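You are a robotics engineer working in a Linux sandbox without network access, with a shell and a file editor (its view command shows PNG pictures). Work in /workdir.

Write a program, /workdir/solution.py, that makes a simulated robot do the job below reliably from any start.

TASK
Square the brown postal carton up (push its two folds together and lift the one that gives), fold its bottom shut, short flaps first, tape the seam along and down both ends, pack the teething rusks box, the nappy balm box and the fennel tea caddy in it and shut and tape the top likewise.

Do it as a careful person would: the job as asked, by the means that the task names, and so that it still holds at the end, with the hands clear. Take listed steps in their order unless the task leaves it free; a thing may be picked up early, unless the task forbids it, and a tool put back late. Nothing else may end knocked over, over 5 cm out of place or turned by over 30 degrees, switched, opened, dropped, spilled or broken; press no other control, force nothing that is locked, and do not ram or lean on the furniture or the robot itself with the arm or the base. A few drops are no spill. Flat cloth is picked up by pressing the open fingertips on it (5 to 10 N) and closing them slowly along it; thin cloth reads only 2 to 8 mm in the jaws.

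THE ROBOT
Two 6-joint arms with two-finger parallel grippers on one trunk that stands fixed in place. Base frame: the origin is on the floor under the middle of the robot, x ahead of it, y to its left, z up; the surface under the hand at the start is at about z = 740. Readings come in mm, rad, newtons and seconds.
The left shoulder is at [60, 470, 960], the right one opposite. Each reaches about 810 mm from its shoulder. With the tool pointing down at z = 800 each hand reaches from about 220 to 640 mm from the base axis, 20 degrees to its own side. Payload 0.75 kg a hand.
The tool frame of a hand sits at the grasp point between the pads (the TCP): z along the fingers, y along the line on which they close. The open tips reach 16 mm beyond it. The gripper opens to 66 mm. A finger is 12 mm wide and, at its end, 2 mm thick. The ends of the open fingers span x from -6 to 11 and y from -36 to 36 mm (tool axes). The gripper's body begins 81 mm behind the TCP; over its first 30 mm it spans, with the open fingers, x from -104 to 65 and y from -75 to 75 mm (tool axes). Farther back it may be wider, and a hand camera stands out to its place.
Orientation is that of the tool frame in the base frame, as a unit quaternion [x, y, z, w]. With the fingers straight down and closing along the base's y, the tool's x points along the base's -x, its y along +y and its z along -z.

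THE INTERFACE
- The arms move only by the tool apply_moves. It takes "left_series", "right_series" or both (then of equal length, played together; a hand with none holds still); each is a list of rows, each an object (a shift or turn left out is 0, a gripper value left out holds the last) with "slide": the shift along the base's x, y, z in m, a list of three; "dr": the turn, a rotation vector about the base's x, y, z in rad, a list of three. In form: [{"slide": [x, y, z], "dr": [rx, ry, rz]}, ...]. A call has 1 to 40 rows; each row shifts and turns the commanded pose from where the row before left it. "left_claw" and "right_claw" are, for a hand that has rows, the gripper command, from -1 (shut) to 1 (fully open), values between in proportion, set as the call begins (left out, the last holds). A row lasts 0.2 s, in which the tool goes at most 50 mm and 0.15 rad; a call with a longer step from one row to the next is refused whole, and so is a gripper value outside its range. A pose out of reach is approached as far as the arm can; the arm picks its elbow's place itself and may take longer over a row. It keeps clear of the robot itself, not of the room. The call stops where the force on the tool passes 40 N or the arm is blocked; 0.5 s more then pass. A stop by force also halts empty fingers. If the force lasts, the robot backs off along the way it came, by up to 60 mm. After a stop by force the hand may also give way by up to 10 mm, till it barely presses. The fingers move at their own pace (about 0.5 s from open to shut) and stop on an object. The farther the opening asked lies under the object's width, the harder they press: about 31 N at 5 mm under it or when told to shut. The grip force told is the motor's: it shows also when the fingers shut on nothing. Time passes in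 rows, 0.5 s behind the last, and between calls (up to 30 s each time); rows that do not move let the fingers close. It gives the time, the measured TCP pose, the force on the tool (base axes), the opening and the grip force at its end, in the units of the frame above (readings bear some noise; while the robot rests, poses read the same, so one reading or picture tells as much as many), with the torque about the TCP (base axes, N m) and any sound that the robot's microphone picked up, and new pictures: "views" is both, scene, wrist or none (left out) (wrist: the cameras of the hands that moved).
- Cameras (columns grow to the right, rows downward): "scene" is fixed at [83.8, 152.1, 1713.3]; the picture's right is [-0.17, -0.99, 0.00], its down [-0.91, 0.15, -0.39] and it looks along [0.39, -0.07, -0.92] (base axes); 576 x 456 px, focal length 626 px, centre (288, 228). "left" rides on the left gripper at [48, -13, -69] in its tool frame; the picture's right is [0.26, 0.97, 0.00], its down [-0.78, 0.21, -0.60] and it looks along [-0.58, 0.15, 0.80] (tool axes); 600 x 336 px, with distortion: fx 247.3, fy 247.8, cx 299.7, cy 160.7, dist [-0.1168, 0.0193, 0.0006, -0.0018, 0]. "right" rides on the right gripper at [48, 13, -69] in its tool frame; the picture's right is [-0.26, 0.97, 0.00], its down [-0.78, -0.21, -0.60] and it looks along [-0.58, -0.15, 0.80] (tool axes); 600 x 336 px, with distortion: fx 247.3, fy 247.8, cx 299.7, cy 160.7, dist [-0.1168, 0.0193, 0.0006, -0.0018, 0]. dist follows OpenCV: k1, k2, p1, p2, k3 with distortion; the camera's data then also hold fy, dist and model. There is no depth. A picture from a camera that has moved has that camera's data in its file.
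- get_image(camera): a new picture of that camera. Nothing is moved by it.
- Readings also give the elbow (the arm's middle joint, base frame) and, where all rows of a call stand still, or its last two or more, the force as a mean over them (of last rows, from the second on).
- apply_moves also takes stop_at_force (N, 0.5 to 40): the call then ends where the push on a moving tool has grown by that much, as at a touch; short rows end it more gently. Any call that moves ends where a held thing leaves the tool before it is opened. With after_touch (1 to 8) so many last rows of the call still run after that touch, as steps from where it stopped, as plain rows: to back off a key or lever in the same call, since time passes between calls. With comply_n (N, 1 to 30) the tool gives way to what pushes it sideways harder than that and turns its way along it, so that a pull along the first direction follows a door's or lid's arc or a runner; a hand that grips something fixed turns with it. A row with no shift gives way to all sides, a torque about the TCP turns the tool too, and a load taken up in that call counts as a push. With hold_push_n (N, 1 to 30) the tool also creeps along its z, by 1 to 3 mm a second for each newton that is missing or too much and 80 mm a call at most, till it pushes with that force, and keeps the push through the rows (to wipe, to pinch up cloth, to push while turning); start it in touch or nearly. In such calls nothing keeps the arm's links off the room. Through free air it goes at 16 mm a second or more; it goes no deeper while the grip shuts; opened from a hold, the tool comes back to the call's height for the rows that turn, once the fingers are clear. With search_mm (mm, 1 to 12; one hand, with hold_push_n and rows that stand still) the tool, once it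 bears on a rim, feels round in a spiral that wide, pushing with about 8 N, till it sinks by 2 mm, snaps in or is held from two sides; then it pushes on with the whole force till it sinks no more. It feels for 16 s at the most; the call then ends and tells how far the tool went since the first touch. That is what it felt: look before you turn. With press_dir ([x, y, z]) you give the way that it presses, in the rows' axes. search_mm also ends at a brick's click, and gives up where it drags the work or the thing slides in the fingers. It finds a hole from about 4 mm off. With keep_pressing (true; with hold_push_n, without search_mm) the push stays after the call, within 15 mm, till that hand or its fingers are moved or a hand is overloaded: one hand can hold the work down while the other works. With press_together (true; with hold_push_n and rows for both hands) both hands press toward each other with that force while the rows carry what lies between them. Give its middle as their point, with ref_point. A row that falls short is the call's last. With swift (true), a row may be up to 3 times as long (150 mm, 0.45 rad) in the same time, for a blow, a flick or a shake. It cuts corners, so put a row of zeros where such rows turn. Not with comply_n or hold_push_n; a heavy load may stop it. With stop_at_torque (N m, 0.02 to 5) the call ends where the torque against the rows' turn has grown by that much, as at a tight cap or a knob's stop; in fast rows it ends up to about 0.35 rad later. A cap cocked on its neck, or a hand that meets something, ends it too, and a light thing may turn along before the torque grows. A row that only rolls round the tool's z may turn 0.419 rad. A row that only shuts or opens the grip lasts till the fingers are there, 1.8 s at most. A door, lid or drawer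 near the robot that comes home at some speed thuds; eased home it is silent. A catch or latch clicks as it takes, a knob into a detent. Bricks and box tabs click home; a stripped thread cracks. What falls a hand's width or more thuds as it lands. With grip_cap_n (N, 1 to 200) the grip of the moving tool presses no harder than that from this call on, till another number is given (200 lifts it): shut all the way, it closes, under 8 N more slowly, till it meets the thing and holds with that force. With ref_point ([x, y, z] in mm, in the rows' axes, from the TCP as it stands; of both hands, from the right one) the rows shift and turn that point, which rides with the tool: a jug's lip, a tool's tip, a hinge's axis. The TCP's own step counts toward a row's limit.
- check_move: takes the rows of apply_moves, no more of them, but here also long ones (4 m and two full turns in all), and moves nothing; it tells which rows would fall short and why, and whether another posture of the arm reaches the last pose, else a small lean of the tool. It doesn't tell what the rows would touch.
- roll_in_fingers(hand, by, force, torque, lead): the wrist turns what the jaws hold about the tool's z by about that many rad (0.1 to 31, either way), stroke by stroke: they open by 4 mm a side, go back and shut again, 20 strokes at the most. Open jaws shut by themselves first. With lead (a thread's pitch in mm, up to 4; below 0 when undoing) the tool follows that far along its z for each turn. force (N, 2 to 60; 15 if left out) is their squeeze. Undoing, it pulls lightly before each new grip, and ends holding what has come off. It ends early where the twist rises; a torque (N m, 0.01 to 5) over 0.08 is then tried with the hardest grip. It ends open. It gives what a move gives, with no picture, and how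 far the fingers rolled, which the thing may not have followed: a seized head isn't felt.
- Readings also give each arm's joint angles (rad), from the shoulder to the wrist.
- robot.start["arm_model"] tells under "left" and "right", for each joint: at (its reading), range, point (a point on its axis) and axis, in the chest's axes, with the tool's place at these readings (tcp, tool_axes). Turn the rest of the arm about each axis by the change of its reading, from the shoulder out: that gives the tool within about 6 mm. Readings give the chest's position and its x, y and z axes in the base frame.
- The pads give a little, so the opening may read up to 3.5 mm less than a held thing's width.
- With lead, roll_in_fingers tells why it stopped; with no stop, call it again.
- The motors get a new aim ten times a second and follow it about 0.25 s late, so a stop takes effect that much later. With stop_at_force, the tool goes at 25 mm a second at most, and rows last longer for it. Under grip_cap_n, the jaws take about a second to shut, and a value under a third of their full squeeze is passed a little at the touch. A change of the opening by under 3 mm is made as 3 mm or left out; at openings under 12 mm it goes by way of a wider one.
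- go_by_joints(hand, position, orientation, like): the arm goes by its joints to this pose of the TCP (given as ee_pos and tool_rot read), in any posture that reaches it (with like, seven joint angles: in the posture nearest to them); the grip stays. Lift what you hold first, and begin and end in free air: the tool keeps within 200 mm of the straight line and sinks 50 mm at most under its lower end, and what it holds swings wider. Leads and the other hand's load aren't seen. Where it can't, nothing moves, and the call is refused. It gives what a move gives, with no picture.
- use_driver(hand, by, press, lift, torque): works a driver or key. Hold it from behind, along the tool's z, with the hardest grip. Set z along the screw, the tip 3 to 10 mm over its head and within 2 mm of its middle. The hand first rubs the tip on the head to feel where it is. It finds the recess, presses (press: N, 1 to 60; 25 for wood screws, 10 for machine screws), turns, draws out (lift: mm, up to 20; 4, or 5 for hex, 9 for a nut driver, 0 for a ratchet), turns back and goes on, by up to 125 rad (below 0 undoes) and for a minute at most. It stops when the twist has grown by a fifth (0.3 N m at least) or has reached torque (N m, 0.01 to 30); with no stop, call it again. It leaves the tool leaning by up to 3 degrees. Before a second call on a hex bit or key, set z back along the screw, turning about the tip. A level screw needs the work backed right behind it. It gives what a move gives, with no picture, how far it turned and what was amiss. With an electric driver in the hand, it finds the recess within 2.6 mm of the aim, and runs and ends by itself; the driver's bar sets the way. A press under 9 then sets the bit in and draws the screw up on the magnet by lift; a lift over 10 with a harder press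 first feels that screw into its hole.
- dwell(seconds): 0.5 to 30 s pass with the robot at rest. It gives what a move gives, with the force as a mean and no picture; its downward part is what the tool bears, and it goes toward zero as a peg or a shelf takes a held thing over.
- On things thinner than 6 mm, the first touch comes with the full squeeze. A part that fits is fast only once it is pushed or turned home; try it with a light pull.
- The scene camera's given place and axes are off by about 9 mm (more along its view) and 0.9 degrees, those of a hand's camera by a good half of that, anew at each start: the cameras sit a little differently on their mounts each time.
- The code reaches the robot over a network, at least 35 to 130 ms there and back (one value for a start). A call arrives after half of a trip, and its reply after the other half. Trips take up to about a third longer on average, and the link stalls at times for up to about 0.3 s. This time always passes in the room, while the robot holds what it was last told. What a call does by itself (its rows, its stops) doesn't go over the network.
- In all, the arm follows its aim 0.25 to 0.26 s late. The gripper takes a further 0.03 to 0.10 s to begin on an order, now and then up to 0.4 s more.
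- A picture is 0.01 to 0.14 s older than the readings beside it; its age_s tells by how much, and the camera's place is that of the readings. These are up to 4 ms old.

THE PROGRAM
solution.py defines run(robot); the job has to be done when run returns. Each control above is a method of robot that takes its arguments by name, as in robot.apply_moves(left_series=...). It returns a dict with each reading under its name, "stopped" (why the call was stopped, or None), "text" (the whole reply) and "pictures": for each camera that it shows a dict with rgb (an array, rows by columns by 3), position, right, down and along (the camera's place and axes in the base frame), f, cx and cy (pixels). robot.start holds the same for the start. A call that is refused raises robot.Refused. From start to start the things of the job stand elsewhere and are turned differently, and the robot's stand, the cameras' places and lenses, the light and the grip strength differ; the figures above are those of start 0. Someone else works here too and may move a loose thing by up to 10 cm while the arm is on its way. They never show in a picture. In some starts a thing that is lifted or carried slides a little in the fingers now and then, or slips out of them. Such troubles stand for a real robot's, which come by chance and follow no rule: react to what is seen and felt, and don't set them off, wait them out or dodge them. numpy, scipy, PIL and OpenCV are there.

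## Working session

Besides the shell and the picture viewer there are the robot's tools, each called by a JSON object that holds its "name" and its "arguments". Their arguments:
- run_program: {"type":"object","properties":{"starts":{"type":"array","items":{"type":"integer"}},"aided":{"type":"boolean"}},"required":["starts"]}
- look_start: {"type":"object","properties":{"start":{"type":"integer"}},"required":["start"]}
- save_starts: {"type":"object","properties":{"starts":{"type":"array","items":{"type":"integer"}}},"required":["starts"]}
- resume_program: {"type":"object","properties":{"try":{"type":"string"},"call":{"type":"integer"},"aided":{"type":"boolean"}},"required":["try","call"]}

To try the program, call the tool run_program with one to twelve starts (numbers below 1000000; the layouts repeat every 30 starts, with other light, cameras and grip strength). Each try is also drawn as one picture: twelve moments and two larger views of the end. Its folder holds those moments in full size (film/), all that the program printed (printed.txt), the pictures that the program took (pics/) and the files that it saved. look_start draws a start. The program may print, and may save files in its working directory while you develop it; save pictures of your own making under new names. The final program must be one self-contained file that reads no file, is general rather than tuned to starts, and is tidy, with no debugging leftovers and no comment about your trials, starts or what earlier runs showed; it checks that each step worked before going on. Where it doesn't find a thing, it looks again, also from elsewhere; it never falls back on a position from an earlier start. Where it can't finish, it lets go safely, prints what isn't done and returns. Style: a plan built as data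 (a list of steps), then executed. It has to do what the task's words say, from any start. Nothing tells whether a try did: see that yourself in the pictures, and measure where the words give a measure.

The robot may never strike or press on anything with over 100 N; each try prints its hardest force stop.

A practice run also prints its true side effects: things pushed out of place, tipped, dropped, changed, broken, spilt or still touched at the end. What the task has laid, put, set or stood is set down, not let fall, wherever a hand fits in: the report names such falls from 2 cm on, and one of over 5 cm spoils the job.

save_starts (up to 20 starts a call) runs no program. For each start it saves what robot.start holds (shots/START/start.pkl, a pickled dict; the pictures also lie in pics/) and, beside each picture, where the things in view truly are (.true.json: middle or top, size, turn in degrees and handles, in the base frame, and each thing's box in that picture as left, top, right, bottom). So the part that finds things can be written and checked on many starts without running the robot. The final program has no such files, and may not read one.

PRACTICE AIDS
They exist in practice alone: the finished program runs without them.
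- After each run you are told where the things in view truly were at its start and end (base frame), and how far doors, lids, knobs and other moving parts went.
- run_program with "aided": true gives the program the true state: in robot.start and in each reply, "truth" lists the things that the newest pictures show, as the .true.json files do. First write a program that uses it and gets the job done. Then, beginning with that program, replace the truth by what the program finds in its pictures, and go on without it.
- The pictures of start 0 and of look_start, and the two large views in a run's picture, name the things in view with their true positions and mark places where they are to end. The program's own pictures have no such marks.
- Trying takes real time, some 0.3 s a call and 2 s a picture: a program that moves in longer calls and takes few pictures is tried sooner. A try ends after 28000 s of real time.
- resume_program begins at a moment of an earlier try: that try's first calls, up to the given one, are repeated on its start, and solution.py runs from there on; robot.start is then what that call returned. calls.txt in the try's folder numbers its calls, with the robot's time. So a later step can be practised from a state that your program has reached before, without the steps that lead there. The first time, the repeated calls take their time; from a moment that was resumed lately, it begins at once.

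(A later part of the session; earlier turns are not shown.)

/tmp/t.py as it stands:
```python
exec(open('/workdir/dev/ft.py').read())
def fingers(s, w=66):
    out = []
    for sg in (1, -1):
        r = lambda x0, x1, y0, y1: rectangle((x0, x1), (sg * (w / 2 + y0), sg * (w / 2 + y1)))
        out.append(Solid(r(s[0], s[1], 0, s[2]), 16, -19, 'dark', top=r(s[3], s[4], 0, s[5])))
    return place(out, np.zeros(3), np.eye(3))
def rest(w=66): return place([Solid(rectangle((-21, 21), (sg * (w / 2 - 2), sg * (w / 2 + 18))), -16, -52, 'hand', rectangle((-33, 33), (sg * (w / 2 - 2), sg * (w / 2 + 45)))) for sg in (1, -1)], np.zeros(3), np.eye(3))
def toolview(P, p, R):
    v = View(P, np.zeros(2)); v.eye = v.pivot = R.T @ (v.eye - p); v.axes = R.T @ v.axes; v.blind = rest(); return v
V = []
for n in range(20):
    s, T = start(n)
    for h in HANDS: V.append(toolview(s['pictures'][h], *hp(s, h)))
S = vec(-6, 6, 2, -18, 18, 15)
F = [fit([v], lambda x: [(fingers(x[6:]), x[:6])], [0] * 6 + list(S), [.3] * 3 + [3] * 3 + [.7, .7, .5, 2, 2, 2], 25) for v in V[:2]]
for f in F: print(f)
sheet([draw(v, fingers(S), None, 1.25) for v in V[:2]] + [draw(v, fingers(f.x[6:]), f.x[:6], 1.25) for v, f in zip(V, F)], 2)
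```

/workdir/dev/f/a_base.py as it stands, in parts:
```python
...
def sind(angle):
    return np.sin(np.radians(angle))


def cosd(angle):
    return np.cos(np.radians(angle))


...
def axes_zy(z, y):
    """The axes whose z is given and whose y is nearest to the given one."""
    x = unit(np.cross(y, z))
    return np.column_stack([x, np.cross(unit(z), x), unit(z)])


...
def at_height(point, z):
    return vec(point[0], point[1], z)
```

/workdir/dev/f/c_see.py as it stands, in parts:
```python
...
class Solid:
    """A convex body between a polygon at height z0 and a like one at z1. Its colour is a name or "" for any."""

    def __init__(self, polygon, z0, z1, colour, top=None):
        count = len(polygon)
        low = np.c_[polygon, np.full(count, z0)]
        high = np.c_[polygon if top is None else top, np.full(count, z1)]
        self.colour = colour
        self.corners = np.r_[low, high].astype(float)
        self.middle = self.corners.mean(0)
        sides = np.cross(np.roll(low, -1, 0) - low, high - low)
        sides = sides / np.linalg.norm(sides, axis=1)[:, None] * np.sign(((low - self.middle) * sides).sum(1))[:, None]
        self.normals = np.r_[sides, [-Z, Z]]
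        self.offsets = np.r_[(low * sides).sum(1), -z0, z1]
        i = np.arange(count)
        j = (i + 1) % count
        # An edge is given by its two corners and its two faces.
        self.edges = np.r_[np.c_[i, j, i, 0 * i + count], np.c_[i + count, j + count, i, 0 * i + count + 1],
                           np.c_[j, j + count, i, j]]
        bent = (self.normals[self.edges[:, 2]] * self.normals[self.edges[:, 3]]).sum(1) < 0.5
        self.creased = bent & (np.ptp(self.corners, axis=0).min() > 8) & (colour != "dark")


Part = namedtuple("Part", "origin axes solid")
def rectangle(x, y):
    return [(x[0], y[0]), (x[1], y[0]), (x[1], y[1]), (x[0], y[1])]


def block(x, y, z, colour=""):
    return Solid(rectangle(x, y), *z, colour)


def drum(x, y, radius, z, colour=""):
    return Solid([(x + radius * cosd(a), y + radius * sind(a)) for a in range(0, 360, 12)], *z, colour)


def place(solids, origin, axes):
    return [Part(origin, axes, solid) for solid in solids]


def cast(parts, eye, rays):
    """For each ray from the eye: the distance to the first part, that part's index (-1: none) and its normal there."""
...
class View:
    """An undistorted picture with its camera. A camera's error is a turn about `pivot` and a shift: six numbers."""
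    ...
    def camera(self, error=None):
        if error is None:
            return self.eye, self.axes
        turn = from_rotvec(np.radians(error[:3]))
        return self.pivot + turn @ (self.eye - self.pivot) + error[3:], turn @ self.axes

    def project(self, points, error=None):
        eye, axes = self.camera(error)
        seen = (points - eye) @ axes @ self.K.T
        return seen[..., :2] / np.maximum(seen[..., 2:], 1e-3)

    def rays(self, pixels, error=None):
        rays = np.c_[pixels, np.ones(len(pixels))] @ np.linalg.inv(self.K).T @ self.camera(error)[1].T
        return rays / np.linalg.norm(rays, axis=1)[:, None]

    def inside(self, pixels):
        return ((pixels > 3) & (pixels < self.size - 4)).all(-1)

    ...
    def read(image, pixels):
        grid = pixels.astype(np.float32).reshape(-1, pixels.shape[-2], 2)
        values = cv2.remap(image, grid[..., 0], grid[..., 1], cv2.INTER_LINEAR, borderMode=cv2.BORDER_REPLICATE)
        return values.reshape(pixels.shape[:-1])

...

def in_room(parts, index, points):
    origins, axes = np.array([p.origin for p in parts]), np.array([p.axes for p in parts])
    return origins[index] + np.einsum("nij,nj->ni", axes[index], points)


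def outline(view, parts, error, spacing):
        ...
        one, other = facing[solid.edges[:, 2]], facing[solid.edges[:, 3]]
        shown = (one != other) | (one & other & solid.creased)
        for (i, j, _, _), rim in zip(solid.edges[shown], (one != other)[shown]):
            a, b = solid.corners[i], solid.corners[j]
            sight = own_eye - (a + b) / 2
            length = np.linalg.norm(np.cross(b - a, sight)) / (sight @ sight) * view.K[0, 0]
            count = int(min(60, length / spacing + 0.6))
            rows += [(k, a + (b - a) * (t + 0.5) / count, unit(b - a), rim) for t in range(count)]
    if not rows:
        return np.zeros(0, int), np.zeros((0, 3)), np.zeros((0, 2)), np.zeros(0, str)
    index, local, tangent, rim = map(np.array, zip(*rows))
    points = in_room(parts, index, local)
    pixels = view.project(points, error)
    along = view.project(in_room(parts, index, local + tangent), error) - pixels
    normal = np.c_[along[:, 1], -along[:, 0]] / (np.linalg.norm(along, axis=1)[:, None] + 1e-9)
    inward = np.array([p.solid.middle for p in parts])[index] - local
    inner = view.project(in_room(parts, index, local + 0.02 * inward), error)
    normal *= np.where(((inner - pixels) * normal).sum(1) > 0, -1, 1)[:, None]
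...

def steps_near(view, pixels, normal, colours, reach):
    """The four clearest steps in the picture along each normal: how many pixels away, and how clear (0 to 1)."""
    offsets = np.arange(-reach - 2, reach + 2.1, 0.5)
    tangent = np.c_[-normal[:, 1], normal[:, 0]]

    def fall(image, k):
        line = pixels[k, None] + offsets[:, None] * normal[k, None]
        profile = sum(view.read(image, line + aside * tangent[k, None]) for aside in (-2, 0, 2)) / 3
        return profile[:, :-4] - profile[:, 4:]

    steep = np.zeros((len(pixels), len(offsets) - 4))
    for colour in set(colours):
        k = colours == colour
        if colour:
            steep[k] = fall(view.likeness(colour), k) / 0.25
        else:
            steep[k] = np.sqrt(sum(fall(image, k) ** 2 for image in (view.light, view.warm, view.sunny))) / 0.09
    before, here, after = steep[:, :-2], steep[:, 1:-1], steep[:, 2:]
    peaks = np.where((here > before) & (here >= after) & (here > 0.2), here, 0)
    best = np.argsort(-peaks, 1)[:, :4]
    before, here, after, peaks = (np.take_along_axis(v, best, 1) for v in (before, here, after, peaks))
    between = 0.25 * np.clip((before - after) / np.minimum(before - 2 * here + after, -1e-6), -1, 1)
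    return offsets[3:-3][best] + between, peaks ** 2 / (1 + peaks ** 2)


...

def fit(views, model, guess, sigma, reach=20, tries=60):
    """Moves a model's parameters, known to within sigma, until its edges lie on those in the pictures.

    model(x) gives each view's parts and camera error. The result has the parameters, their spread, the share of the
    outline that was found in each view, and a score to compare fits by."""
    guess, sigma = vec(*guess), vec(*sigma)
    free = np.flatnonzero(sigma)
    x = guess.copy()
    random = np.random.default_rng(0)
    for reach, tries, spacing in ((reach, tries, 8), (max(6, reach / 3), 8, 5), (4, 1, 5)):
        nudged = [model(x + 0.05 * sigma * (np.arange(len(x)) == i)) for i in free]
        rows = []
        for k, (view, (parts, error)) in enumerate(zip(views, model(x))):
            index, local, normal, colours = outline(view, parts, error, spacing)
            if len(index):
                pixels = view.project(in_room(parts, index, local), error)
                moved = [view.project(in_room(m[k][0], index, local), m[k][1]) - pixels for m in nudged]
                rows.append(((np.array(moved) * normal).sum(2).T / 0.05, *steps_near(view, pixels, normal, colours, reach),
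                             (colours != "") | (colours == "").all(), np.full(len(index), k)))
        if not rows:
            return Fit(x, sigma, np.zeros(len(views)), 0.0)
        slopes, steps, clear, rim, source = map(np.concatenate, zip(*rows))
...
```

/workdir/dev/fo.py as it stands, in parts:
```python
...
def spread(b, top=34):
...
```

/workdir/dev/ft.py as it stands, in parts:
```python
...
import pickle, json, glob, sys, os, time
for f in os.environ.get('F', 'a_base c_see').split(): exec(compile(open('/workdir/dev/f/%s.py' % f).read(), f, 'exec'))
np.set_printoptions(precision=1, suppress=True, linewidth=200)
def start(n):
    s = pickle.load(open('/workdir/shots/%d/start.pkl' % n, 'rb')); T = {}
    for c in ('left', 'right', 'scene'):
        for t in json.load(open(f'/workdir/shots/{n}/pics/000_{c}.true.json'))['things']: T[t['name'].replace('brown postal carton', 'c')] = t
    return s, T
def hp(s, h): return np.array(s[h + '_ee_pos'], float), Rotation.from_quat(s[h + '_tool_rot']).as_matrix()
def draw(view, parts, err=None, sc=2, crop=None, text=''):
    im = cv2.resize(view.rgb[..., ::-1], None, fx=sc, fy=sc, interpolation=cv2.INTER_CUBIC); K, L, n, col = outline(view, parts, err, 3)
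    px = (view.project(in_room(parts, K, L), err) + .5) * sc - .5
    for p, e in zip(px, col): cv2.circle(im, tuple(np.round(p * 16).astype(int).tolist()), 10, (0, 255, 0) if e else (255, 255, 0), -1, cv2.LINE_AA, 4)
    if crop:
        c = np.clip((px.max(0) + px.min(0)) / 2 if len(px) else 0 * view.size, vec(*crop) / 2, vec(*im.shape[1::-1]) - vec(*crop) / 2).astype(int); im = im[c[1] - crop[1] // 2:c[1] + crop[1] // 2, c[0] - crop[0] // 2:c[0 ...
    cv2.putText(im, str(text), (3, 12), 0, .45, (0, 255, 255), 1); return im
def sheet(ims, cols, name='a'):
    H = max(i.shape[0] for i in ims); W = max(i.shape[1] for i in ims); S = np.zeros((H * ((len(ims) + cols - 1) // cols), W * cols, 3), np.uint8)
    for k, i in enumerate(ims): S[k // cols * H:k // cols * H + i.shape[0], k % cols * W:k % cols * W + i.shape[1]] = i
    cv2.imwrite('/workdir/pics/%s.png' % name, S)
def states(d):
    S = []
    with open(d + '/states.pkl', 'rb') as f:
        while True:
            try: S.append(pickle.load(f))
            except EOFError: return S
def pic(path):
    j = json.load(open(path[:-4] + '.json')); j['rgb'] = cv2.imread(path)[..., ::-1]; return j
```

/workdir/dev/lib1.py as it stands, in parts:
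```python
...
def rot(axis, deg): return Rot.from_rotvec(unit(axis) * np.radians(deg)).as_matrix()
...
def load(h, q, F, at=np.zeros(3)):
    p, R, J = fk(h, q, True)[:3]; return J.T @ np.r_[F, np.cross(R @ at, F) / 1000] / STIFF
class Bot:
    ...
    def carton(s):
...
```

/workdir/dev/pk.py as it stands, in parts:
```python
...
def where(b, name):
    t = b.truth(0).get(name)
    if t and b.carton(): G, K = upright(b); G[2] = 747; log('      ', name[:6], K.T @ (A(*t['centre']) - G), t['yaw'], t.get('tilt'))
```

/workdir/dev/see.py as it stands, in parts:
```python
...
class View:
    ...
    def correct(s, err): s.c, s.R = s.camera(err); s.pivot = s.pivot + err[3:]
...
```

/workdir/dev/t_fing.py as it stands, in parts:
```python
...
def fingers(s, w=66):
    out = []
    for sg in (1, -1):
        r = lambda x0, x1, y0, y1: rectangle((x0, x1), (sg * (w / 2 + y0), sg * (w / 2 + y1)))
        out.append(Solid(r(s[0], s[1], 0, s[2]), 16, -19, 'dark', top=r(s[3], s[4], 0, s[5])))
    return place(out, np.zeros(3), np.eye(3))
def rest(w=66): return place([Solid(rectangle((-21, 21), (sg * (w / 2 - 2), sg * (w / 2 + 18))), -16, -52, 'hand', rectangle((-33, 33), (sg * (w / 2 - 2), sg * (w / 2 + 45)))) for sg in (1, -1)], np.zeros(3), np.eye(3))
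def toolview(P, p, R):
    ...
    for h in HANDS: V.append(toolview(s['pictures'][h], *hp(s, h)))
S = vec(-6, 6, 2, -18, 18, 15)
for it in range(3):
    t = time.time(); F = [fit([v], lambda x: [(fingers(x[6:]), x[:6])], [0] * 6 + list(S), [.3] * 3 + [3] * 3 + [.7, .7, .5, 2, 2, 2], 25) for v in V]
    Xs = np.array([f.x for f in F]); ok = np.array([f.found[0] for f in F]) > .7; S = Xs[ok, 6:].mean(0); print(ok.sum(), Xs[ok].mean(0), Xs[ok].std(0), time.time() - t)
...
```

View /workdir/pics/a.png

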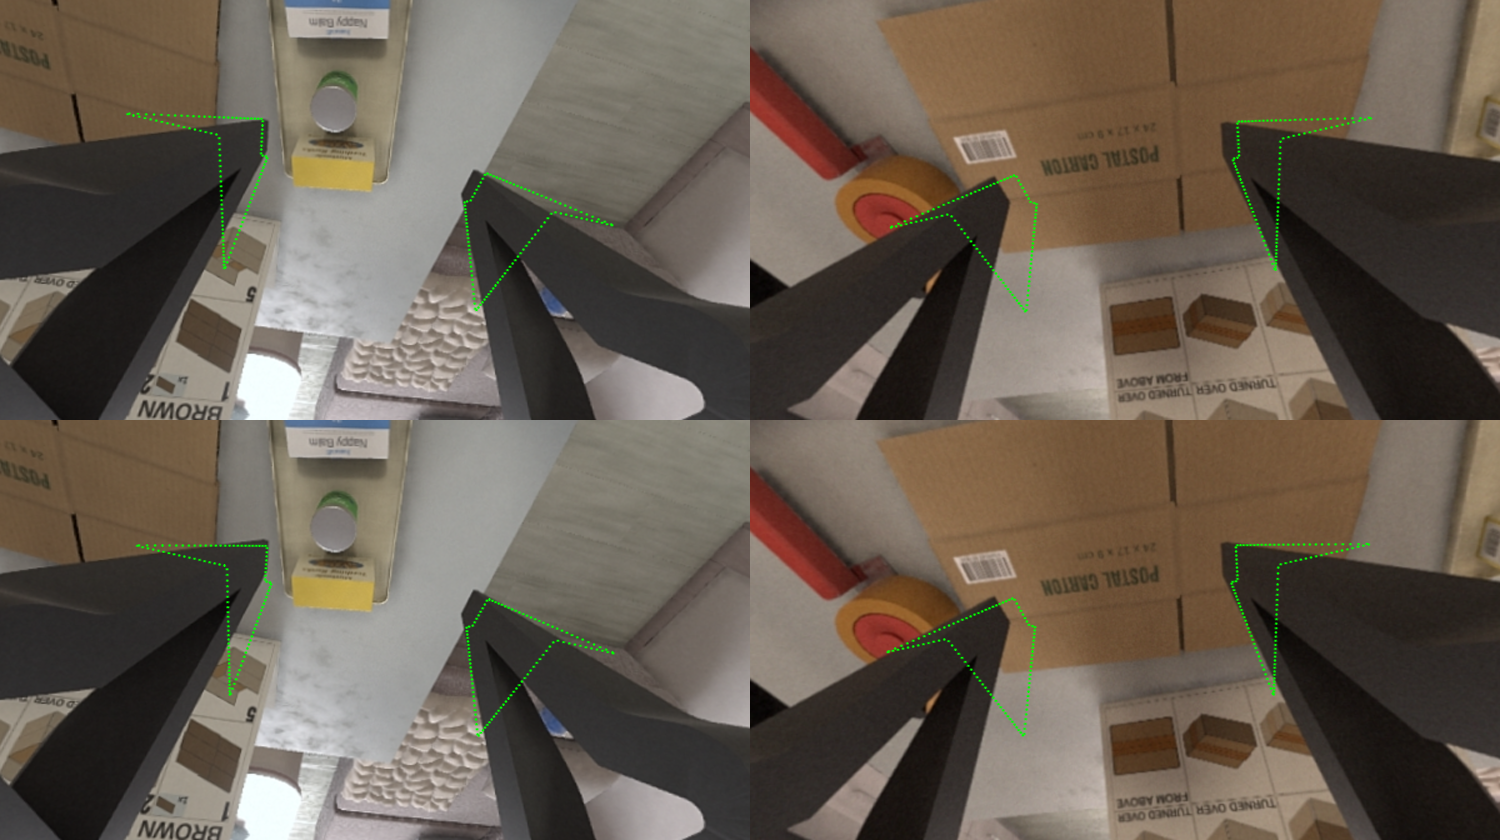

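```bash
cd /workdir/dev; python3 - <<'E'
s=open('f/c_see.py').read()
a=s.index("def in_room"); b=s.index("def steps_near")
s=s[:a]+'''def corners_of(parts):
    return np.concatenate([origin + solid.corners @ axes.T for origin, axes, solid in parts])


Outline = namedtuple("Outline", "ends share normal colour")


def points_on(parts, ends, share):
    corners = corners_of(parts)
    return corners[ends[:, 0]] + (corners[ends[:, 1]] - corners[ends[:, 0]]) * share[:, None]


def outline(view, parts, error, spacing):
    """Points on the visible edges: the edge's corners, how far along it, the outward normal in the picture, and the
    colour that ends there ("" where only the shading changes)."""
    eye = view.camera(error)[0]
    edges, first = [], 0
    for k, (origin, axes, solid) in enumerate(parts):
        facing = solid.normals @ (axes.T @ (eye - origin)) > solid.offsets
        one, other = facing[solid.edges[:, 2]], facing[solid.edges[:, 3]]
        rows = np.c_[solid.edges[:, :2] + first, np.full(len(one), k), one != other]
        edges.append(rows[(one != other) | (one & other & solid.creased)])
        first += len(solid.corners)
    edges = np.concatenate(edges)
    a, b = corners_of(parts)[edges[:, :2].T]
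    sight = eye - (a + b) / 2
    length = np.linalg.norm(np.cross(b - a, sight), axis=1) / (sight ** 2).sum(1) * view.K[0, 0]
    counts = np.minimum(60, length / spacing + 0.6).astype(int)
    share = np.concatenate([(np.arange(count) + 0.5) / max(count, 1) for count in counts])
    edges = np.repeat(edges, counts, axis=0)
    ends, index, rim = edges[:, :2], edges[:, 2], edges[:, 3] > 0

    points = points_on(parts, ends, share)
    pixels = view.project(points, error)
    along = view.project(points_on(parts, ends, share + 0.01), error) - pixels
    normal = np.c_[along[:, 1], -along[:, 0]] / (np.linalg.norm(along, axis=1)[:, None] + 1e-9)
    middles = np.array([origin + axes @ solid.middle for origin, axes, solid in parts])
    inward = view.project(points + 0.02 * (middles[index] - points), error) - pixels
    normal *= np.where((inward * normal).sum(1) > 0, -1, 1)[:, None]

    everything = parts + view.blind
    depth = np.linalg.norm(points - eye, axis=1)
    visible = view.inside(pixels) & (cast(everything, eye, (points - eye) / depth[:, None])[0] > depth - 1)
    beside = np.clip(5 * view.K[0, 0] / depth, 2, 5)[:, None] * normal
    behind, which, far_normal = cast(everything, eye, view.rays(pixels + beside, error))
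    near_normal = cast(parts, eye, view.rays(pixels - beside, error))[2]
    colours = np.array([part.solid.colour for part in everything] + ["none"])
    differs = colours[which] != colours[index]
    shaded = (np.abs(behind - depth) > 25) | ((far_normal * near_normal).sum(1) < 0.8)
    keep = visible & (which < len(parts)) & (differs | shaded)
    return Outline(ends[keep], share[keep], normal[keep], np.where(rim & differs, colours[index], "")[keep])


'''+s[b:]
a=s.index("            index, local, normal, colours = outline"); b=s.index("        if not rows:\n            return Fit")
s=s[:a]+'''            ends, share, normal, colours = outline(view, parts, error, spacing)
            if len(ends):
                pixels = view.project(points_on(parts, ends, share), error)
                moved = vec(*[view.project(points_on(m[k][0], ends, share), m[k][1]) - pixels for m in nudged])
                rows.append(((moved * normal).sum(2).T / 0.05, *steps_near(view, pixels, normal, colours, reach),
                             (colours != "") | (colours == "").all(), np.full(len(ends), k)))
'''+s[b:]
s=s.replace('"""A convex body between a polygon at height z0 and a like one at z1.','"""A convex body from a polygon at height z0 up to a like one at z1.')
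open('f/c_see.py','w').write(s)
s=open('ft.py').read()
s=s.replace("K, L, n, col = outline","ends, share, n, col = outline").replace("in_room(parts, K, L)","points_on(parts, ends, share)")
open('ft.py','w').write(s)
s=open('t_fing.py').read()
s=s.replace("Solid(r(s[0], s[1], 0, s[2]), 16, -19, 'dark', top=r(s[3], s[4], 0, s[5]))","Solid(r(s[3], s[4], s[6], s[5]), -19, s[8], 'dark', top=r(s[0], s[1], s[7], s[2]))")
s=s.replace("Solid(rectangle((-21, 21), (sg * (w / 2 - 2), sg * (w / 2 + 18))), -16, -52, 'hand', rectangle((-33, 33), (sg * (w / 2 - 2), sg * (w / 2 + 45))))","Solid(rectangle((-33, 26), (sg * (w / 2 - 2), sg * (w / 2 + 45))), -45, -15, 'hand', rectangle((-21, 21), (sg * (w / 2 - 2), sg * (w / 2 + 20))))")
s=s.replace("S = vec(-6, 6, 2, -18, 18, 15)","S = vec(-5, 6, 1, -14, 14, 15, 0, -1, 16)").replace("[.7, .7, .5, 2, 2, 2]","[1, 1, 1, 3, 3, 3, 1.5, 1, 1]").replace("> .7","> .6").replace("range(3)","range(5)")
open('t_fing.py','w').write(s)
E
python3 t_fing.py
```

```text
26 [ -0.   -0.    0.   -1.8  -0.   -0.   -4.5   5.7   0.9 -13.2  13.3  14.8   0.8  -0.8  16. ] [0.1 0.  0.1 2.1 2.7 1.7 0.1 0.2 0.1 0.4 0.5 0.1 0.3 0.4 0.2] 0.8813111782073975
32 [ -0.   -0.    0.   -2.2  -0.1   0.1  -4.3   5.7   0.9 -13.2  13.3  14.8   1.1  -0.6  16. ] [0.1 0.  0.1 2.3 2.7 1.7 0.1 0.2 0.1 0.5 0.6 0.1 0.2 0.5 0.2] 0.8826525211334229
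33 [ -0.   -0.    0.   -2.1  -0.2  -0.1  -4.1   5.8   0.9 -13.4  13.5  14.8   1.3  -0.5  16. ] [0.1 0.  0.1 2.3 2.7 1.8 0.1 0.2 0.1 0.5 0.6 0.1 0.2 0.5 0.2] 0.89455246925354
33 [ -0.   -0.    0.   -1.9  -0.2  -0.2  -4.    5.9   1.  -13.6  13.6  14.8   1.5  -0.5  16. ] [0.1 0.  0.1 2.4 2.7 1.8 0.1 0.2 0.1 0.5 0.6 0.1 0.2 0.5 0.2] 0.891636848449707
32 [ -0.   -0.    0.   -1.8  -0.1  -0.3  -3.9   6.    1.  -13.7  13.6  14.9   1.6  -0.4  16. ] [0.1 0.  0.1 2.4 2.6 1.8 0.1 0.2 0.1 0.5 0.6 0.1 0.2 0.5 0.2] 0.8840649127960205
[ 0.  -0.  -0.  -2.   0.4 -0.5] [-0.  -0.   0.  -1.3 -0.2 -0.3] [0.1 0.  0.1 2.3 2.7 2.2] [0.3 0.3 0.3 0.5 0.6 0.9] [100.   48.9 100.  100.   54.2 100.   63.8  34.7  62.5  55.3 100.  100.   26.5 100.  100.   55.3 100.  100.  100.  100.   10.6 100.   62.5 100.   27.7 100.   62.2 100.  100.  100.  100.  100.   61.7
 100.   69.6 100.  100.   71.7  54.2 100. ]
```

View /workdir/pics/a.png

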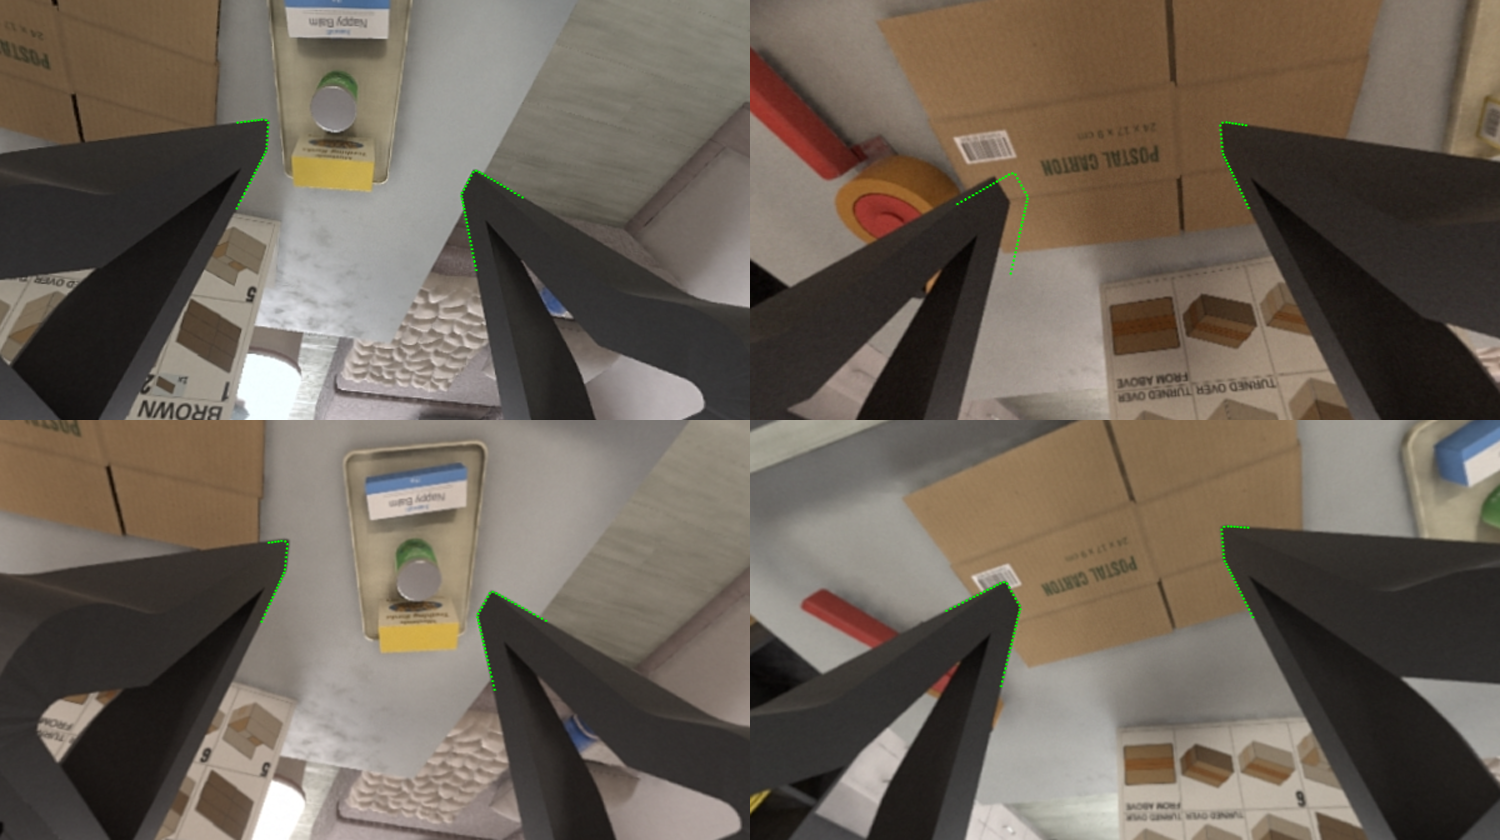

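```bash
cd /workdir/dev; sed -n '1,/^S = vec/p' t_fing.py > /tmp/t.py; cat >> /tmp/t.py <<'E'
S = vec(-4, 6, 1, -13.7, 13.6, 15, 1.6, -.4, 16)
for it in range(4):
    F = [fit([v], lambda x: [(fingers(x[7:], 66 + x[6]), x[:6])], [0] * 7 + list(S), [.4] * 3 + [6] * 3 + [3] + [.5] * 9, 35, 200) for v in V]
    Xs = np.array([f.x for f in F]); ok = np.array([f.found[0] for f in F]) > .9; S = Xs[ok, 7:].mean(0); print(ok.sum(), Xs[ok].mean(0), Xs[ok].std(0))
for f, v in list(zip(F, V))[:16]: print(f.x[:7], 'cam', v.axes.T @ f.x[3:6], f.spread[:7], f.found * 100)
E
python3 /tmp/t.py
```

```text
38 [ -0.   -0.    0.   -2.8   0.3   0.5   0.6  -4.    6.    1.  -13.7  13.6  15.    1.6  -0.4  16. ] [0.1 0.  0.1 3.5 3.  3.1 1.1 0.  0.  0.  0.  0.  0.  0.  0.1 0. ]
38 [ -0.   -0.    0.   -2.8   0.3   0.5   0.6  -3.9   6.    1.  -13.7  13.6  15.    1.6  -0.4  16. ] [0.1 0.  0.1 3.5 3.  3.1 1.1 0.  0.  0.  0.  0.  0.  0.  0.1 0. ]
38 [ -0.   -0.    0.   -2.8   0.3   0.4   0.6  -3.9   6.    1.  -13.7  13.6  15.    1.7  -0.4  16. ] [0.1 0.  0.1 3.5 3.  3.1 1.1 0.  0.  0.  0.  0.  0.  0.  0.1 0. ]
38 [ -0.   -0.    0.   -2.8   0.3   0.4   0.5  -3.9   6.    1.  -13.7  13.6  15.    1.7  -0.4  16. ] [0.1 0.  0.1 3.5 3.  3.1 1.1 0.  0.  0.  0.  0.  0.  0.  0.1 0. ]
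[-0.   0.   0.   0.5  1.2 -0.9 -0.3] cam [ 1.3  0.4 -0.8] [0.4 0.4 0.3 1.7 0.8 3.4 2.3] [100.]
[-0.   0.  -0.1 -3.6  4.4  5.6  1.8] cam [ 5.2 -1.5  5.9] [0.4 0.4 0.3 1.6 0.9 3.1 2.3] [100.]
[ 0.2 -0.  -0.2 -1.  -3.7 -0.9 -0.2] cam [-3.8  0.6 -0.7] [0.4 0.4 0.3 1.7 0.9 3.4 2.2] [100.]
[-0.1 -0.   0.1 -5.3  2.6  0.5  0.9] cam [3.9 3.3 3.1] [0.4 0.4 0.3 1.5 0.9 3.3 2.3] [100.]
[-0.  -0.   0.1 -5.4 -0.9  3.5  1.7] cam [-2.3  1.9  5.8] [0.4 0.4 0.3 1.5 0.8 3.2 2.3] [100.]
[-0.2  0.   0.2  2.9  2.6  2.7  0.4] cam [ 1.8 -4.3  0.1] [0.4 0.4 0.3 1.8 0.9 3.2 2.3] [100.]
[-0.1 -0.   0.1 -7.4  2.1 -0.1  1. ] cam [0.1 6.2 4.5] [0.4 0.4 0.3 1.5 0.8 3.3 2.3] [100.]
[ -0.1  -0.1   0.1 -10.8   0.1   0.4   1.3] cam [2.8 8.1 6.6] [0.4 0.4 0.3 1.4 0.8 3.2 2.3] [100.]
[-0.1 -0.   0.1 -7.5  5.7  5.   2.2] cam [3.6 4.  9.2] [0.4 0.4 0.3 1.5 0.7 3.1 2.3] [100.]
[-0.1 -0.   0.2 -4.1 -1.7  3.7  1.9] cam [-0.6  1.3  5.5] [0.4 0.4 0.3 1.6 0.8 3.1 2.3] [100.]
[ 0.1 -0.  -0.1 -3.  -3.3 -0.5  0.1] cam [-4.   1.9  0.8] [0.4 0.4 0.3 1.6 0.9 3.3 2.3] [100.]
[-0.  -0.   0.1  0.9 -2.8 -2.8 -0.7] cam [-2.9  1.6 -2.3] [0.4 0.4 0.3 1.8 0.8 3.4 2.2] [100.]
[  0.1  -0.1  -0.2 -11.3  -1.    4.4   2.3] cam [-3.9  6.   9.9] [0.4 0.4 0.3 1.3 0.8 3.1 2.3] [100.]
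[-0.  -0.  -0.  -2.1 -1.1 -0.6  0.4] cam [-0.5  2.2  0.9] [0.4 0.4 0.3 1.6 0.8 3.3 2.3] [100.]
[ 0.  -0.   0.  -1.1 -1.3 -1.1 -0.1] cam [-1.5  1.3 -0.4] [0.4 0.4 0.3 1.7 0.9 3.4 2.3] [100.]
[ 0.  -0.  -0.1 -4.6  4.2  1.   0.6] cam [5.3 2.  2.8] [0.4 0.4 0.4 1.8 1.4 4.3 2.6] [57.8]
```

```bash
cd /workdir/dev; python3 - <<'E'
s=open('f/c_see.py').read()
s=s.replace("def fit(views, model, guess, sigma, reach=20, tries=60):","def fit(views, model, guess, sigma, reach=20, tries=60, start=None):")
s=s.replace("    x = guess.copy()\n","    x = vec(*(guess if start is None else start))\n")
s=s.replace('''    def project(self, points, error=None):''','''    def correct(self, error):
        self.eye, self.axes = self.camera(error)

    def project(self, points, error=None):''')
open('f/c_see.py','w').write(s)
E
cat > f/d_models.py <<'E'
# ---------------------------------------------------------------- what the things look like

def fingers(opening, first, last, margin=0.0, colour="dark"):
    """Both fingers in the tool's axes, from `first` to `last` mm behind their tips."""
    def section(side, back):
        inner, outer = opening / 2 - 0.15 + 0.06 * back, opening / 2 + 1.25 + 0.4 * back
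        return rectangle((-1.4 - 0.28 * back - margin, 8.5 + 0.217 * back + margin),
                         (side * (inner - margin), side * (outer + margin)))
    return [Solid(section(side, last), 16 - last, 16 - first, colour, section(side, first)) for side in (1, -1)]


# Half the carton's length and width between the middles of its walls, half its walls' heights, and its flaps' length.
LONG, WIDE, LONG_WALL, SHORT_WALL, FLAP = 121.75, 86.75, 50.5, 47.0, 86.0
LONG_PANELS = (block((-120, 120), (-LONG_WALL, LONG_WALL), (0, 3.5), "kraft"),
               block((-119, 119), (0, FLAP), (-1.75, 1.75), "kraft"), LONG_WALL)
SHORT_PANELS = (block((-85, 85), (-SHORT_WALL, SHORT_WALL), (0, 3.5), "kraft"),
                block((-82, 82), (0, FLAP), (-1.75, 1.75), "kraft"), SHORT_WALL)


class Tube(namedtuple("Tube", "middle axes opening flaps")):
    """The carton. Its axes run along the first long wall, along the folds, and across. `opening` is the angle
    between its walls (2 flat, 90 square). `flaps` are the angles by which they are folded in, those of the -y end
    first: long at -z, long at +z, short at -x, short at +x."""

    def parts(self):
        slant = vec(cosd(self.opening), 0, sind(self.opening))
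        across = np.cross(Y, slant)
        walls = ((LONG_PANELS, -85 * slant, -Z), (LONG_PANELS, 85 * slant, Z),
                 (SHORT_PANELS, -120 * X, -across), (SHORT_PANELS, 120 * X, across))
        parts = []
        for k, ((wall, flap, height), middle, out) in enumerate(walls):
            parts.append(Part(self.middle + self.axes @ middle, self.axes @ axes_zy(out, Y), wall))
            for end, angle in ((-Y, self.flaps[k]), (Y, self.flaps[4 + k])):
                axes = axes_zy(out * cosd(angle) + end * sind(angle), end * cosd(angle) - out * sind(angle))
                parts.append(Part(self.middle + self.axes @ (middle + 1.75 * out + height * end), self.axes @ axes, flap))
        return parts


def lying(x, y, yaw, opening=2.0):
    """The carton on its long wall, whose middle is at x, y."""
    axes = rot(Z, yaw)
    return Tube(vec(x, y, TABLE + 3.8) + 85 * axes @ vec(cosd(opening), 0, sind(opening)), axes, opening, np.zeros(8))


E
sed -i "s/'a_base c_see'/'a_base c_see d_models'/" ft.py; cat >> ft.py <<'E'
def runpics(d):
    """{(call time order)}: list of (name, picture, state)"""
    S = states(d); out = {}
    for f in sorted(glob.glob(d + '/pics/*_*.png')):
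        nm = os.path.basename(f)[:-4]; P = pic(f); cam = nm[4:]
        if cam != 'scene':
            st = min(S, key=lambda s: np.linalg.norm(hp(s, cam)[0] + hp(s, cam)[1] @ vec(48, -13 * HANDS[cam], -69) - P['position'])); out[nm] = (P, st)
        else: out[nm] = (P, None)
    return out, S
def truths(S):
    T = {}
    for s in S:
        for t in s['truth']: T.setdefault(t['name'].replace('brown postal carton', 'c'), t)
    return T
def mount_fit(pics):
    V = []
    for P, p, R in pics:
        v = View(P, np.zeros(2)); v.eye = v.pivot = R.T @ (v.eye - p); v.axes = R.T @ v.axes; v.blind = place(fingers(66, 31, 60, 2, 'hand'), np.zeros(3), np.eye(3)); V.append(v)
    tips = place(fingers(66, 0, 35), np.zeros(3), np.eye(3))
    return fit(V, lambda x: [(tips, x)] * len(V), np.zeros(6), [.3] * 3 + [5] * 3, 35, 200)
def wview(P, st, h, mount, white):
    p, R = hp(st, h); v = View(P, white); v.correct(np.r_[R @ mount[:3], R @ mount[3:]]); v.pivot = p
    v.blind = place(fingers(st[h + '_grip_width'], -1, 80, 1.5, 'hand'), p, R); return v
E
cat > t_cal.py <<'E'
exec(open('/workdir/dev/ft.py').read())
ims = []; CAL = {}
for n in (30, 31, 34, 36, 37, 39, 43, 49):
    Q, S = runpics('/workdir/runs/076_start%d' % n); T = start(n - 30)[1]; c = vec(*T['c']['centre'][:2], T['c']['yaw']); CAL[n] = {}
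    for h in HANDS:
        m = mount_fit([(Q[k + h][0], *hp(Q[k + h][1], h)) for k in ('000_', '002_')]); white = View(Q['002_' + h][0]).white; CAL[n][h] = (m.x, white)
        ks = ['002_' + h] + sorted(k for k in Q if k.endswith(h))[-2:]; line = '%d %s m%s %s w%s' % (n, h[0], m.x[3:], m.found * 100, white * 100)
        for k in ks:
            v = wview(*Q[k], h, m.x, white); parts = lying(*c).parts()
            f = fit([v], lambda x: [(parts, x)], np.zeros(6), [2.5] * 3 + [3] * 3, 40, 100); line += ' | %s %d' % (f.x, f.found[0] * 100)
            if n in (30, 43): ims.append(draw(v, parts, f.x, .85, text=k))
        print(line)
    v = View(Q['001_scene'][0]); f = fit([v], lambda x: [(parts, x)], np.zeros(6), [.55] * 3 + [7, 7, 12], 25); print('   scene', f.x, f.found, v.white * 100)
sheet(ims, 3); pickle.dump(CAL, open('/tmp/cal.pkl', 'wb'))
E
python3 t_cal.py
```

```text
30 l m[ 11.5  -0.3 -13.8] [100. 100.] w[4.6 4. ] | [ 0.7 -0.3  0.3  0.1  0.2  0. ] 100 | [ 0.2 -0.6 -0.  -1.   0.6  1.3] 100 | [ 0.3 -0.8 -0.1 -0.1  0.   0.6] 98
30 r m[ 8.4  6.8 -8.1] [92.6 98.1] w[5.9 2.9] | [-0.2  0.4  0.9  0.1  0.5 -0.2] 100 | [-0.2 -0.  -0.5 -1.  -0.2  1.3] 100 | [-0.6 -0.3 -0.9 -0.7  0.5 -0. ] 91
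   scene [-0.6  0.1  0.3 -0.6 -2.   5.9] [1.] [7.1 2.5]
31 l m[-3.3  3.2  3.4] [100. 100.] w[5.4 5. ] | [-1.1  0.1  0.3  0.  -0.3  0.2] 100 | [-1.1  0.3  2.3 -0.4 -0.4 -0.3] 98 | [-1.2  0.   2.3 -0.2 -0.5 -0.7] 98
31 r m[-4.4  2.9 -1.3] [100. 100.] w[5.6 1.3] | [-1.6 -0.2  0.6  0.  -0.5 -0.1] 100 | [-1.9 -0.2 -1.4 -0.2 -0.1 -0.8] 100 | [-2.1 -0.4 -1.1 -0.6 -0.2 -0.5] 96
   scene [-0.3  0.2  0.4 -0.9  0.4  0.6] [1.] [9.6 5.2]
34 l m[-2.  -0.6 -2.4] [100. 100.] w[5.2 3.9] | [ 3.1  0.3 -0.3 -0.1  0.7 -0.3] 100 | [ 3.2 -0.9  0.3  0.   0.8  0.5] 100 | [ 2.9 -0.8 -0.7  0.3  1.5  1.5] 95
34 r m[ 2.  -1.1  2.4] [100. 100.] w[4.4 2.6] | [-1.3 -0.2  0.3  0.1 -0.4 -0.1] 100 | [-1.1 -1.4 -1.8 -0.3  0.7 -1.3] 100 | [-1.  -1.4 -1.9 -0.5  0.5 -1. ] 93
   scene [ 0.6  0.6  0.6 -1.4  5.8 -8.2] [1.] [4.5 3.4]
36 l m[  3.   -0.5 -12. ] [100. 100.] w[6.3 1.6] | [-2.  -1.4 -1.3  0.1 -0.5  0.3] 80 | [-2.3 -1.2 -2.7 -1.  -0.9  0.7] 97 | [-1.7 -1.1 -2.8  0.7 -2.3 -1. ] 98
36 r m[-8.9 -0.3  4.2] [100. 100.] w[6.6 1.8] | [ 1.8 -0.1  0.5 -0.1  0.5  0.1] 98 | [ 1.5  0.2 -0.1 -0.8  0.   0.8] 100 | [ 0.9 -0.4 -0.6 -0.2  0.6 -0.5] 97
   scene [ -0.1  -0.5  -0.3   6.9  -0.6 -19.3] [1.] [4.6 1.2]
37 l m[ 1.3 -2.4 -5.3] [100. 100.] w[ 3.  -2.8] | [ 1.3 -0.5 -1.7 -0.   0.2 -0.1] 74 | [ 0.9 -2.  -0.8 -0.4 -0.3  0.6] 100 | [ 0.8 -1.8 -1.2  0.7 -0.5 -0.2] 100
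37 r m[-5.6 -0.6  4.1] [100. 100.] w[ 1.3 -3.4] | [-2.  -0.6  1.1  0.  -0.5 -0.2] 100 | [-1.  -2.3 -0.  -0.4  0.9  0.7] 100 | [-1.2 -2.5  0.4  0.   1.4 -1. ] 100
   scene [-0.5 -0.2 -0.8  2.4 -3.6 -1.3] [1.] [ 4.  -0.1]
39 l m[-1.2  3.2  4.8] [100. 100.] w[4.  2.4] | [-1.7 -0.4  0.4  0.1 -0.4  0.3] 95 | [-1.1  0.5  1.2 -0.3 -0.5 -0.3] 96 | [-1.1  0.1  1.2 -0.2 -0.5 -0.7] 98
39 r m[ 1.6 -1.2  2.4] [100. 100.] w[6.2 2.2] | [ 1.4 -1.1  0.8  0.3  0.6  0.1] 100 | [ 1.9 -0.7  1.  -0.8  0.2  1.1] 100 | [ 1.7 -1.3  0.6 -0.2  1.5 -0.3] 95
   scene [-0.3 -0.2  0.6  0.8  3.6  5.6] [1.] [2.5 0.8]
43 l m[-6.   4.7 -3.7] [100. 100.] w[5.2 5.3] | [-0.1 -0.4 -0.7  0.  -0.1  0.1] 100 | [ 0.1 -0.4 -1.2 -0.1 -0.4 -0.1] 98 | [ 0.  -0.4 -1.7  0.3 -0.7 -0. ] 100
43 r m[-5.9  1.6  5.2] [100. 100.] w[10.4  8.6] | [ 1.5  0.9 -0.3 -0.1  1.  -0.2] 100 | [ 0.2  1.2 -1.  -0.9  0.5 -0.4] 96 | [-0.2  0.6 -1.5 -0.5 -0.2 -0.6] 95
   scene [  0.3   1.    0.1  -6.9   3.1 -20. ] [1.] [11.   9.5]
49 l m[ 1.5 -3.2  1.1] [100. 100.] w[6.2 3.8] | [-1.7  0.4  2.1  0.1 -0.4  0.2] 92 | [-1.   0.8  3.3 -0.7 -0.8 -0.6] 98 | [-0.9  0.3  3.4 -0.8 -0.8 -1.4] 98
49 r m[-6.  -4.2 -0.8] [100.   98.3] w[9.2 3.8] | [ 1.4 -1.6  0.1  0.5  0.4  0.2] 100 | [ 2.  -2.2  1.9 -0.2  2.3 -1.3] 98 | [ 1.9 -2.8  2.5 -0.9  3.6 -2. ] 100
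   scene [-0.  -0.2 -0.6  3.7 -4.7 21.3] [1.] [7.5 3.7]
```

View /workdir/pics/a.png

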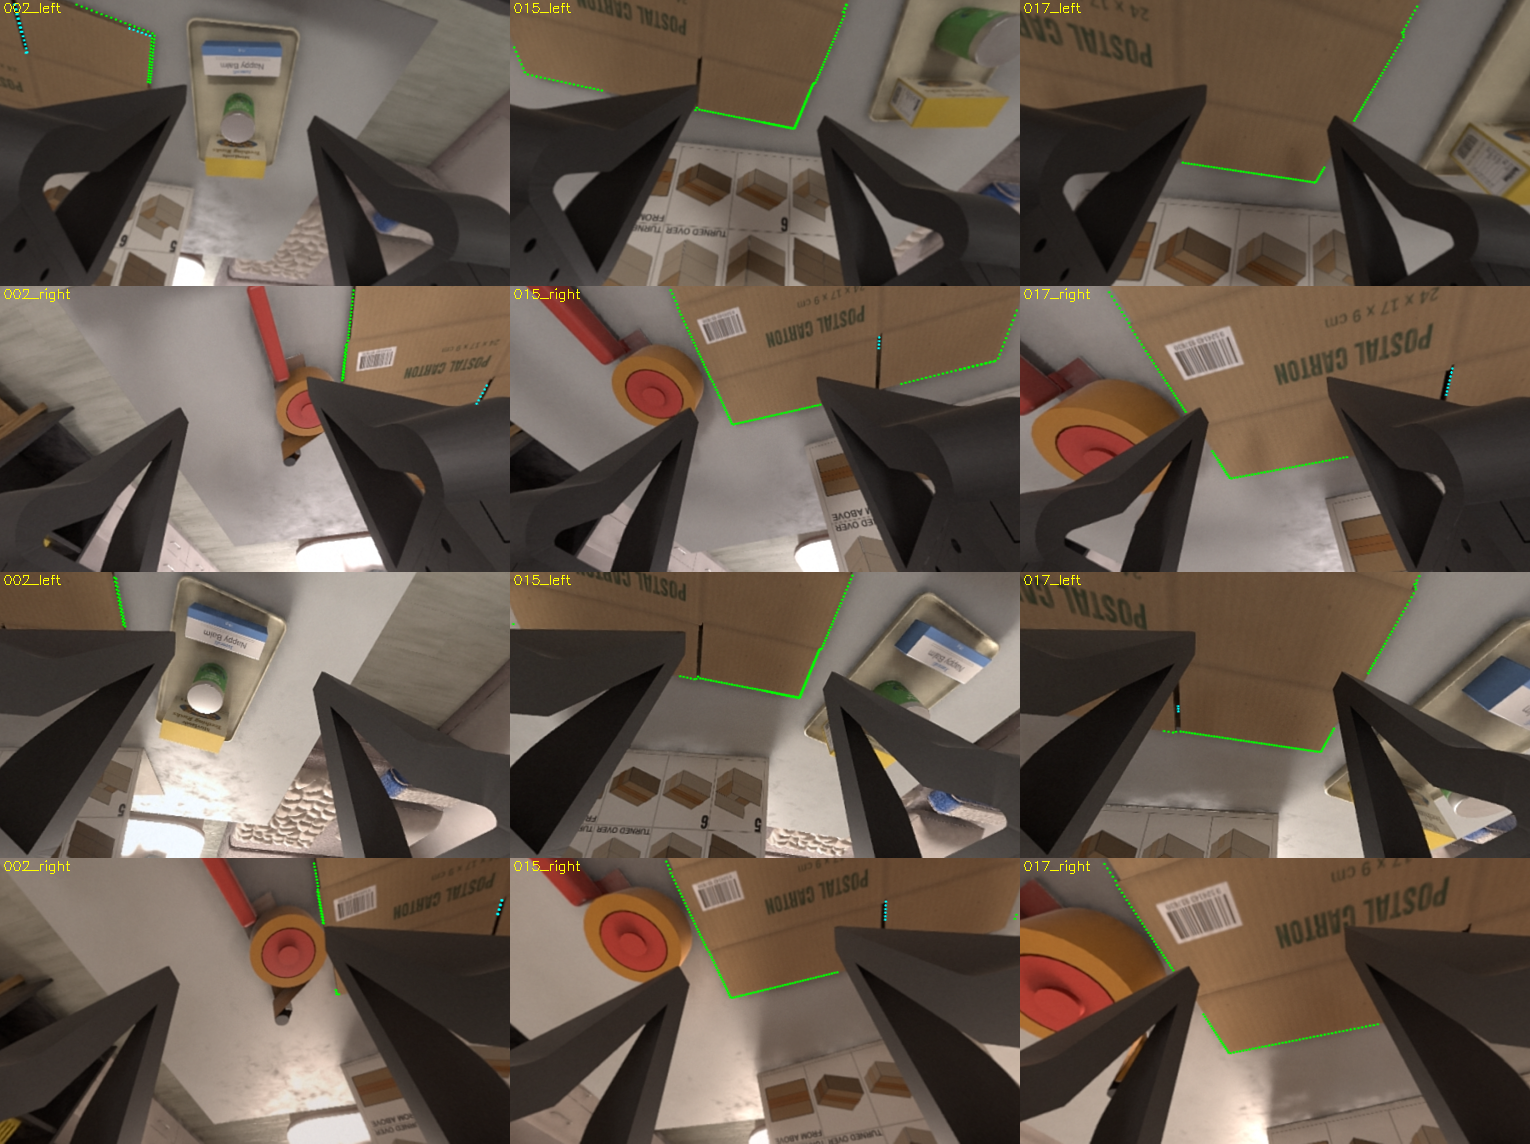

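```bash
cd /workdir/dev; cat > t_goods.py <<'E'
exec(open('/workdir/dev/ft.py').read())
CAL = pickle.load(open('/tmp/cal.pkl', 'rb')); ims = []; COL = {}
G = {'teething rusks box': [block((-52.5, 52.5), (-23, 23), (0, 70))], 'nappy balm box': [block((-55, 55), (-20, 20), (0, 34))], 'fennel tea caddy': [drum(0, 0, 26.5, (0, 72))]}
for n in CAL:
    Q, S = runpics('/workdir/runs/076_start%d' % n); T = truths(S); m, white = CAL[n]['left']; ks = sorted(k for k in Q if k.endswith('left'))
    parts = sum([place(G[g], at_height(T[g]['centre'], 744), rot(Z, T[g]['yaw'])) for g in G], [])
    for k in [ks[1], ks[2], ks[4], ks[6]]:
        v = wview(*Q[k], 'left', m, white); f = fit([v], lambda x: [(parts, x)], np.zeros(6), [2] * 3 + [1.5] * 3, 25, 150)
        if n in (31, 37): ims.append(draw(v, parts, f.x, 1.5, (380, 400), '%s %s' % (k, f.found * 100)))
        px = np.mgrid[0:600:2, 0:336:2].reshape(2, -1).T.astype(float); r, w, N = cast(parts + v.blind, v.camera(f.x)[0], v.rays(px, f.x))
        for i, g in enumerate(G):
            for face, sel in (('top', N[:, 2] > .9), ('long', np.abs(N @ parts[i].axes[:, 1]) > .7), ('end', np.abs(N @ parts[i].axes[:, 0]) > .7)):
                q = px[(w == i) & sel]
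                if len(q) > 40: COL.setdefault((g[:8], face), []).append([np.median(v.read(a, q)) for a in (v.warm, v.sunny)])
for k, c in COL.items(): print(k, len(c), np.percentile(c, [10, 50, 90], axis=0).T * 100)
sheet(ims, 4)
E
python3 t_goods.py | tr -d '\n' | sed 's/]]/]]\n/g'
```

```text
('teething', 'top') 32 [[13.3 13.8 14.4] [59.3 74.9 82.6]]
('teething', 'long') 24 [[ 5.6  6.2  6.8] [14.4 15.8 18. ]]
('nappy ba', 'top') 31 [[ 1.2  1.6  2. ] [-1.6 -0.9 -0.3]]
('nappy ba', 'long') 22 [[-25.7 -22.9 -17.1] [-30.2 -25.3 -15.4]]
('fennel t', 'top') 32 [[ 2.9  3.9  5. ] [-0.4  0.8  2.8]]
('fennel t', 'long') 19 [[-24.4 -23.1  -1.8] [ 23.   31.8  34.8]]
('fennel t', 'end') 16 [[-21.9 -20.  -15.8] [ 30.   34.9  38.9]]
('teething', 'end') 8 [[ 4.2  5.   6.2] [ 9.2 10.9 11.9]]
```

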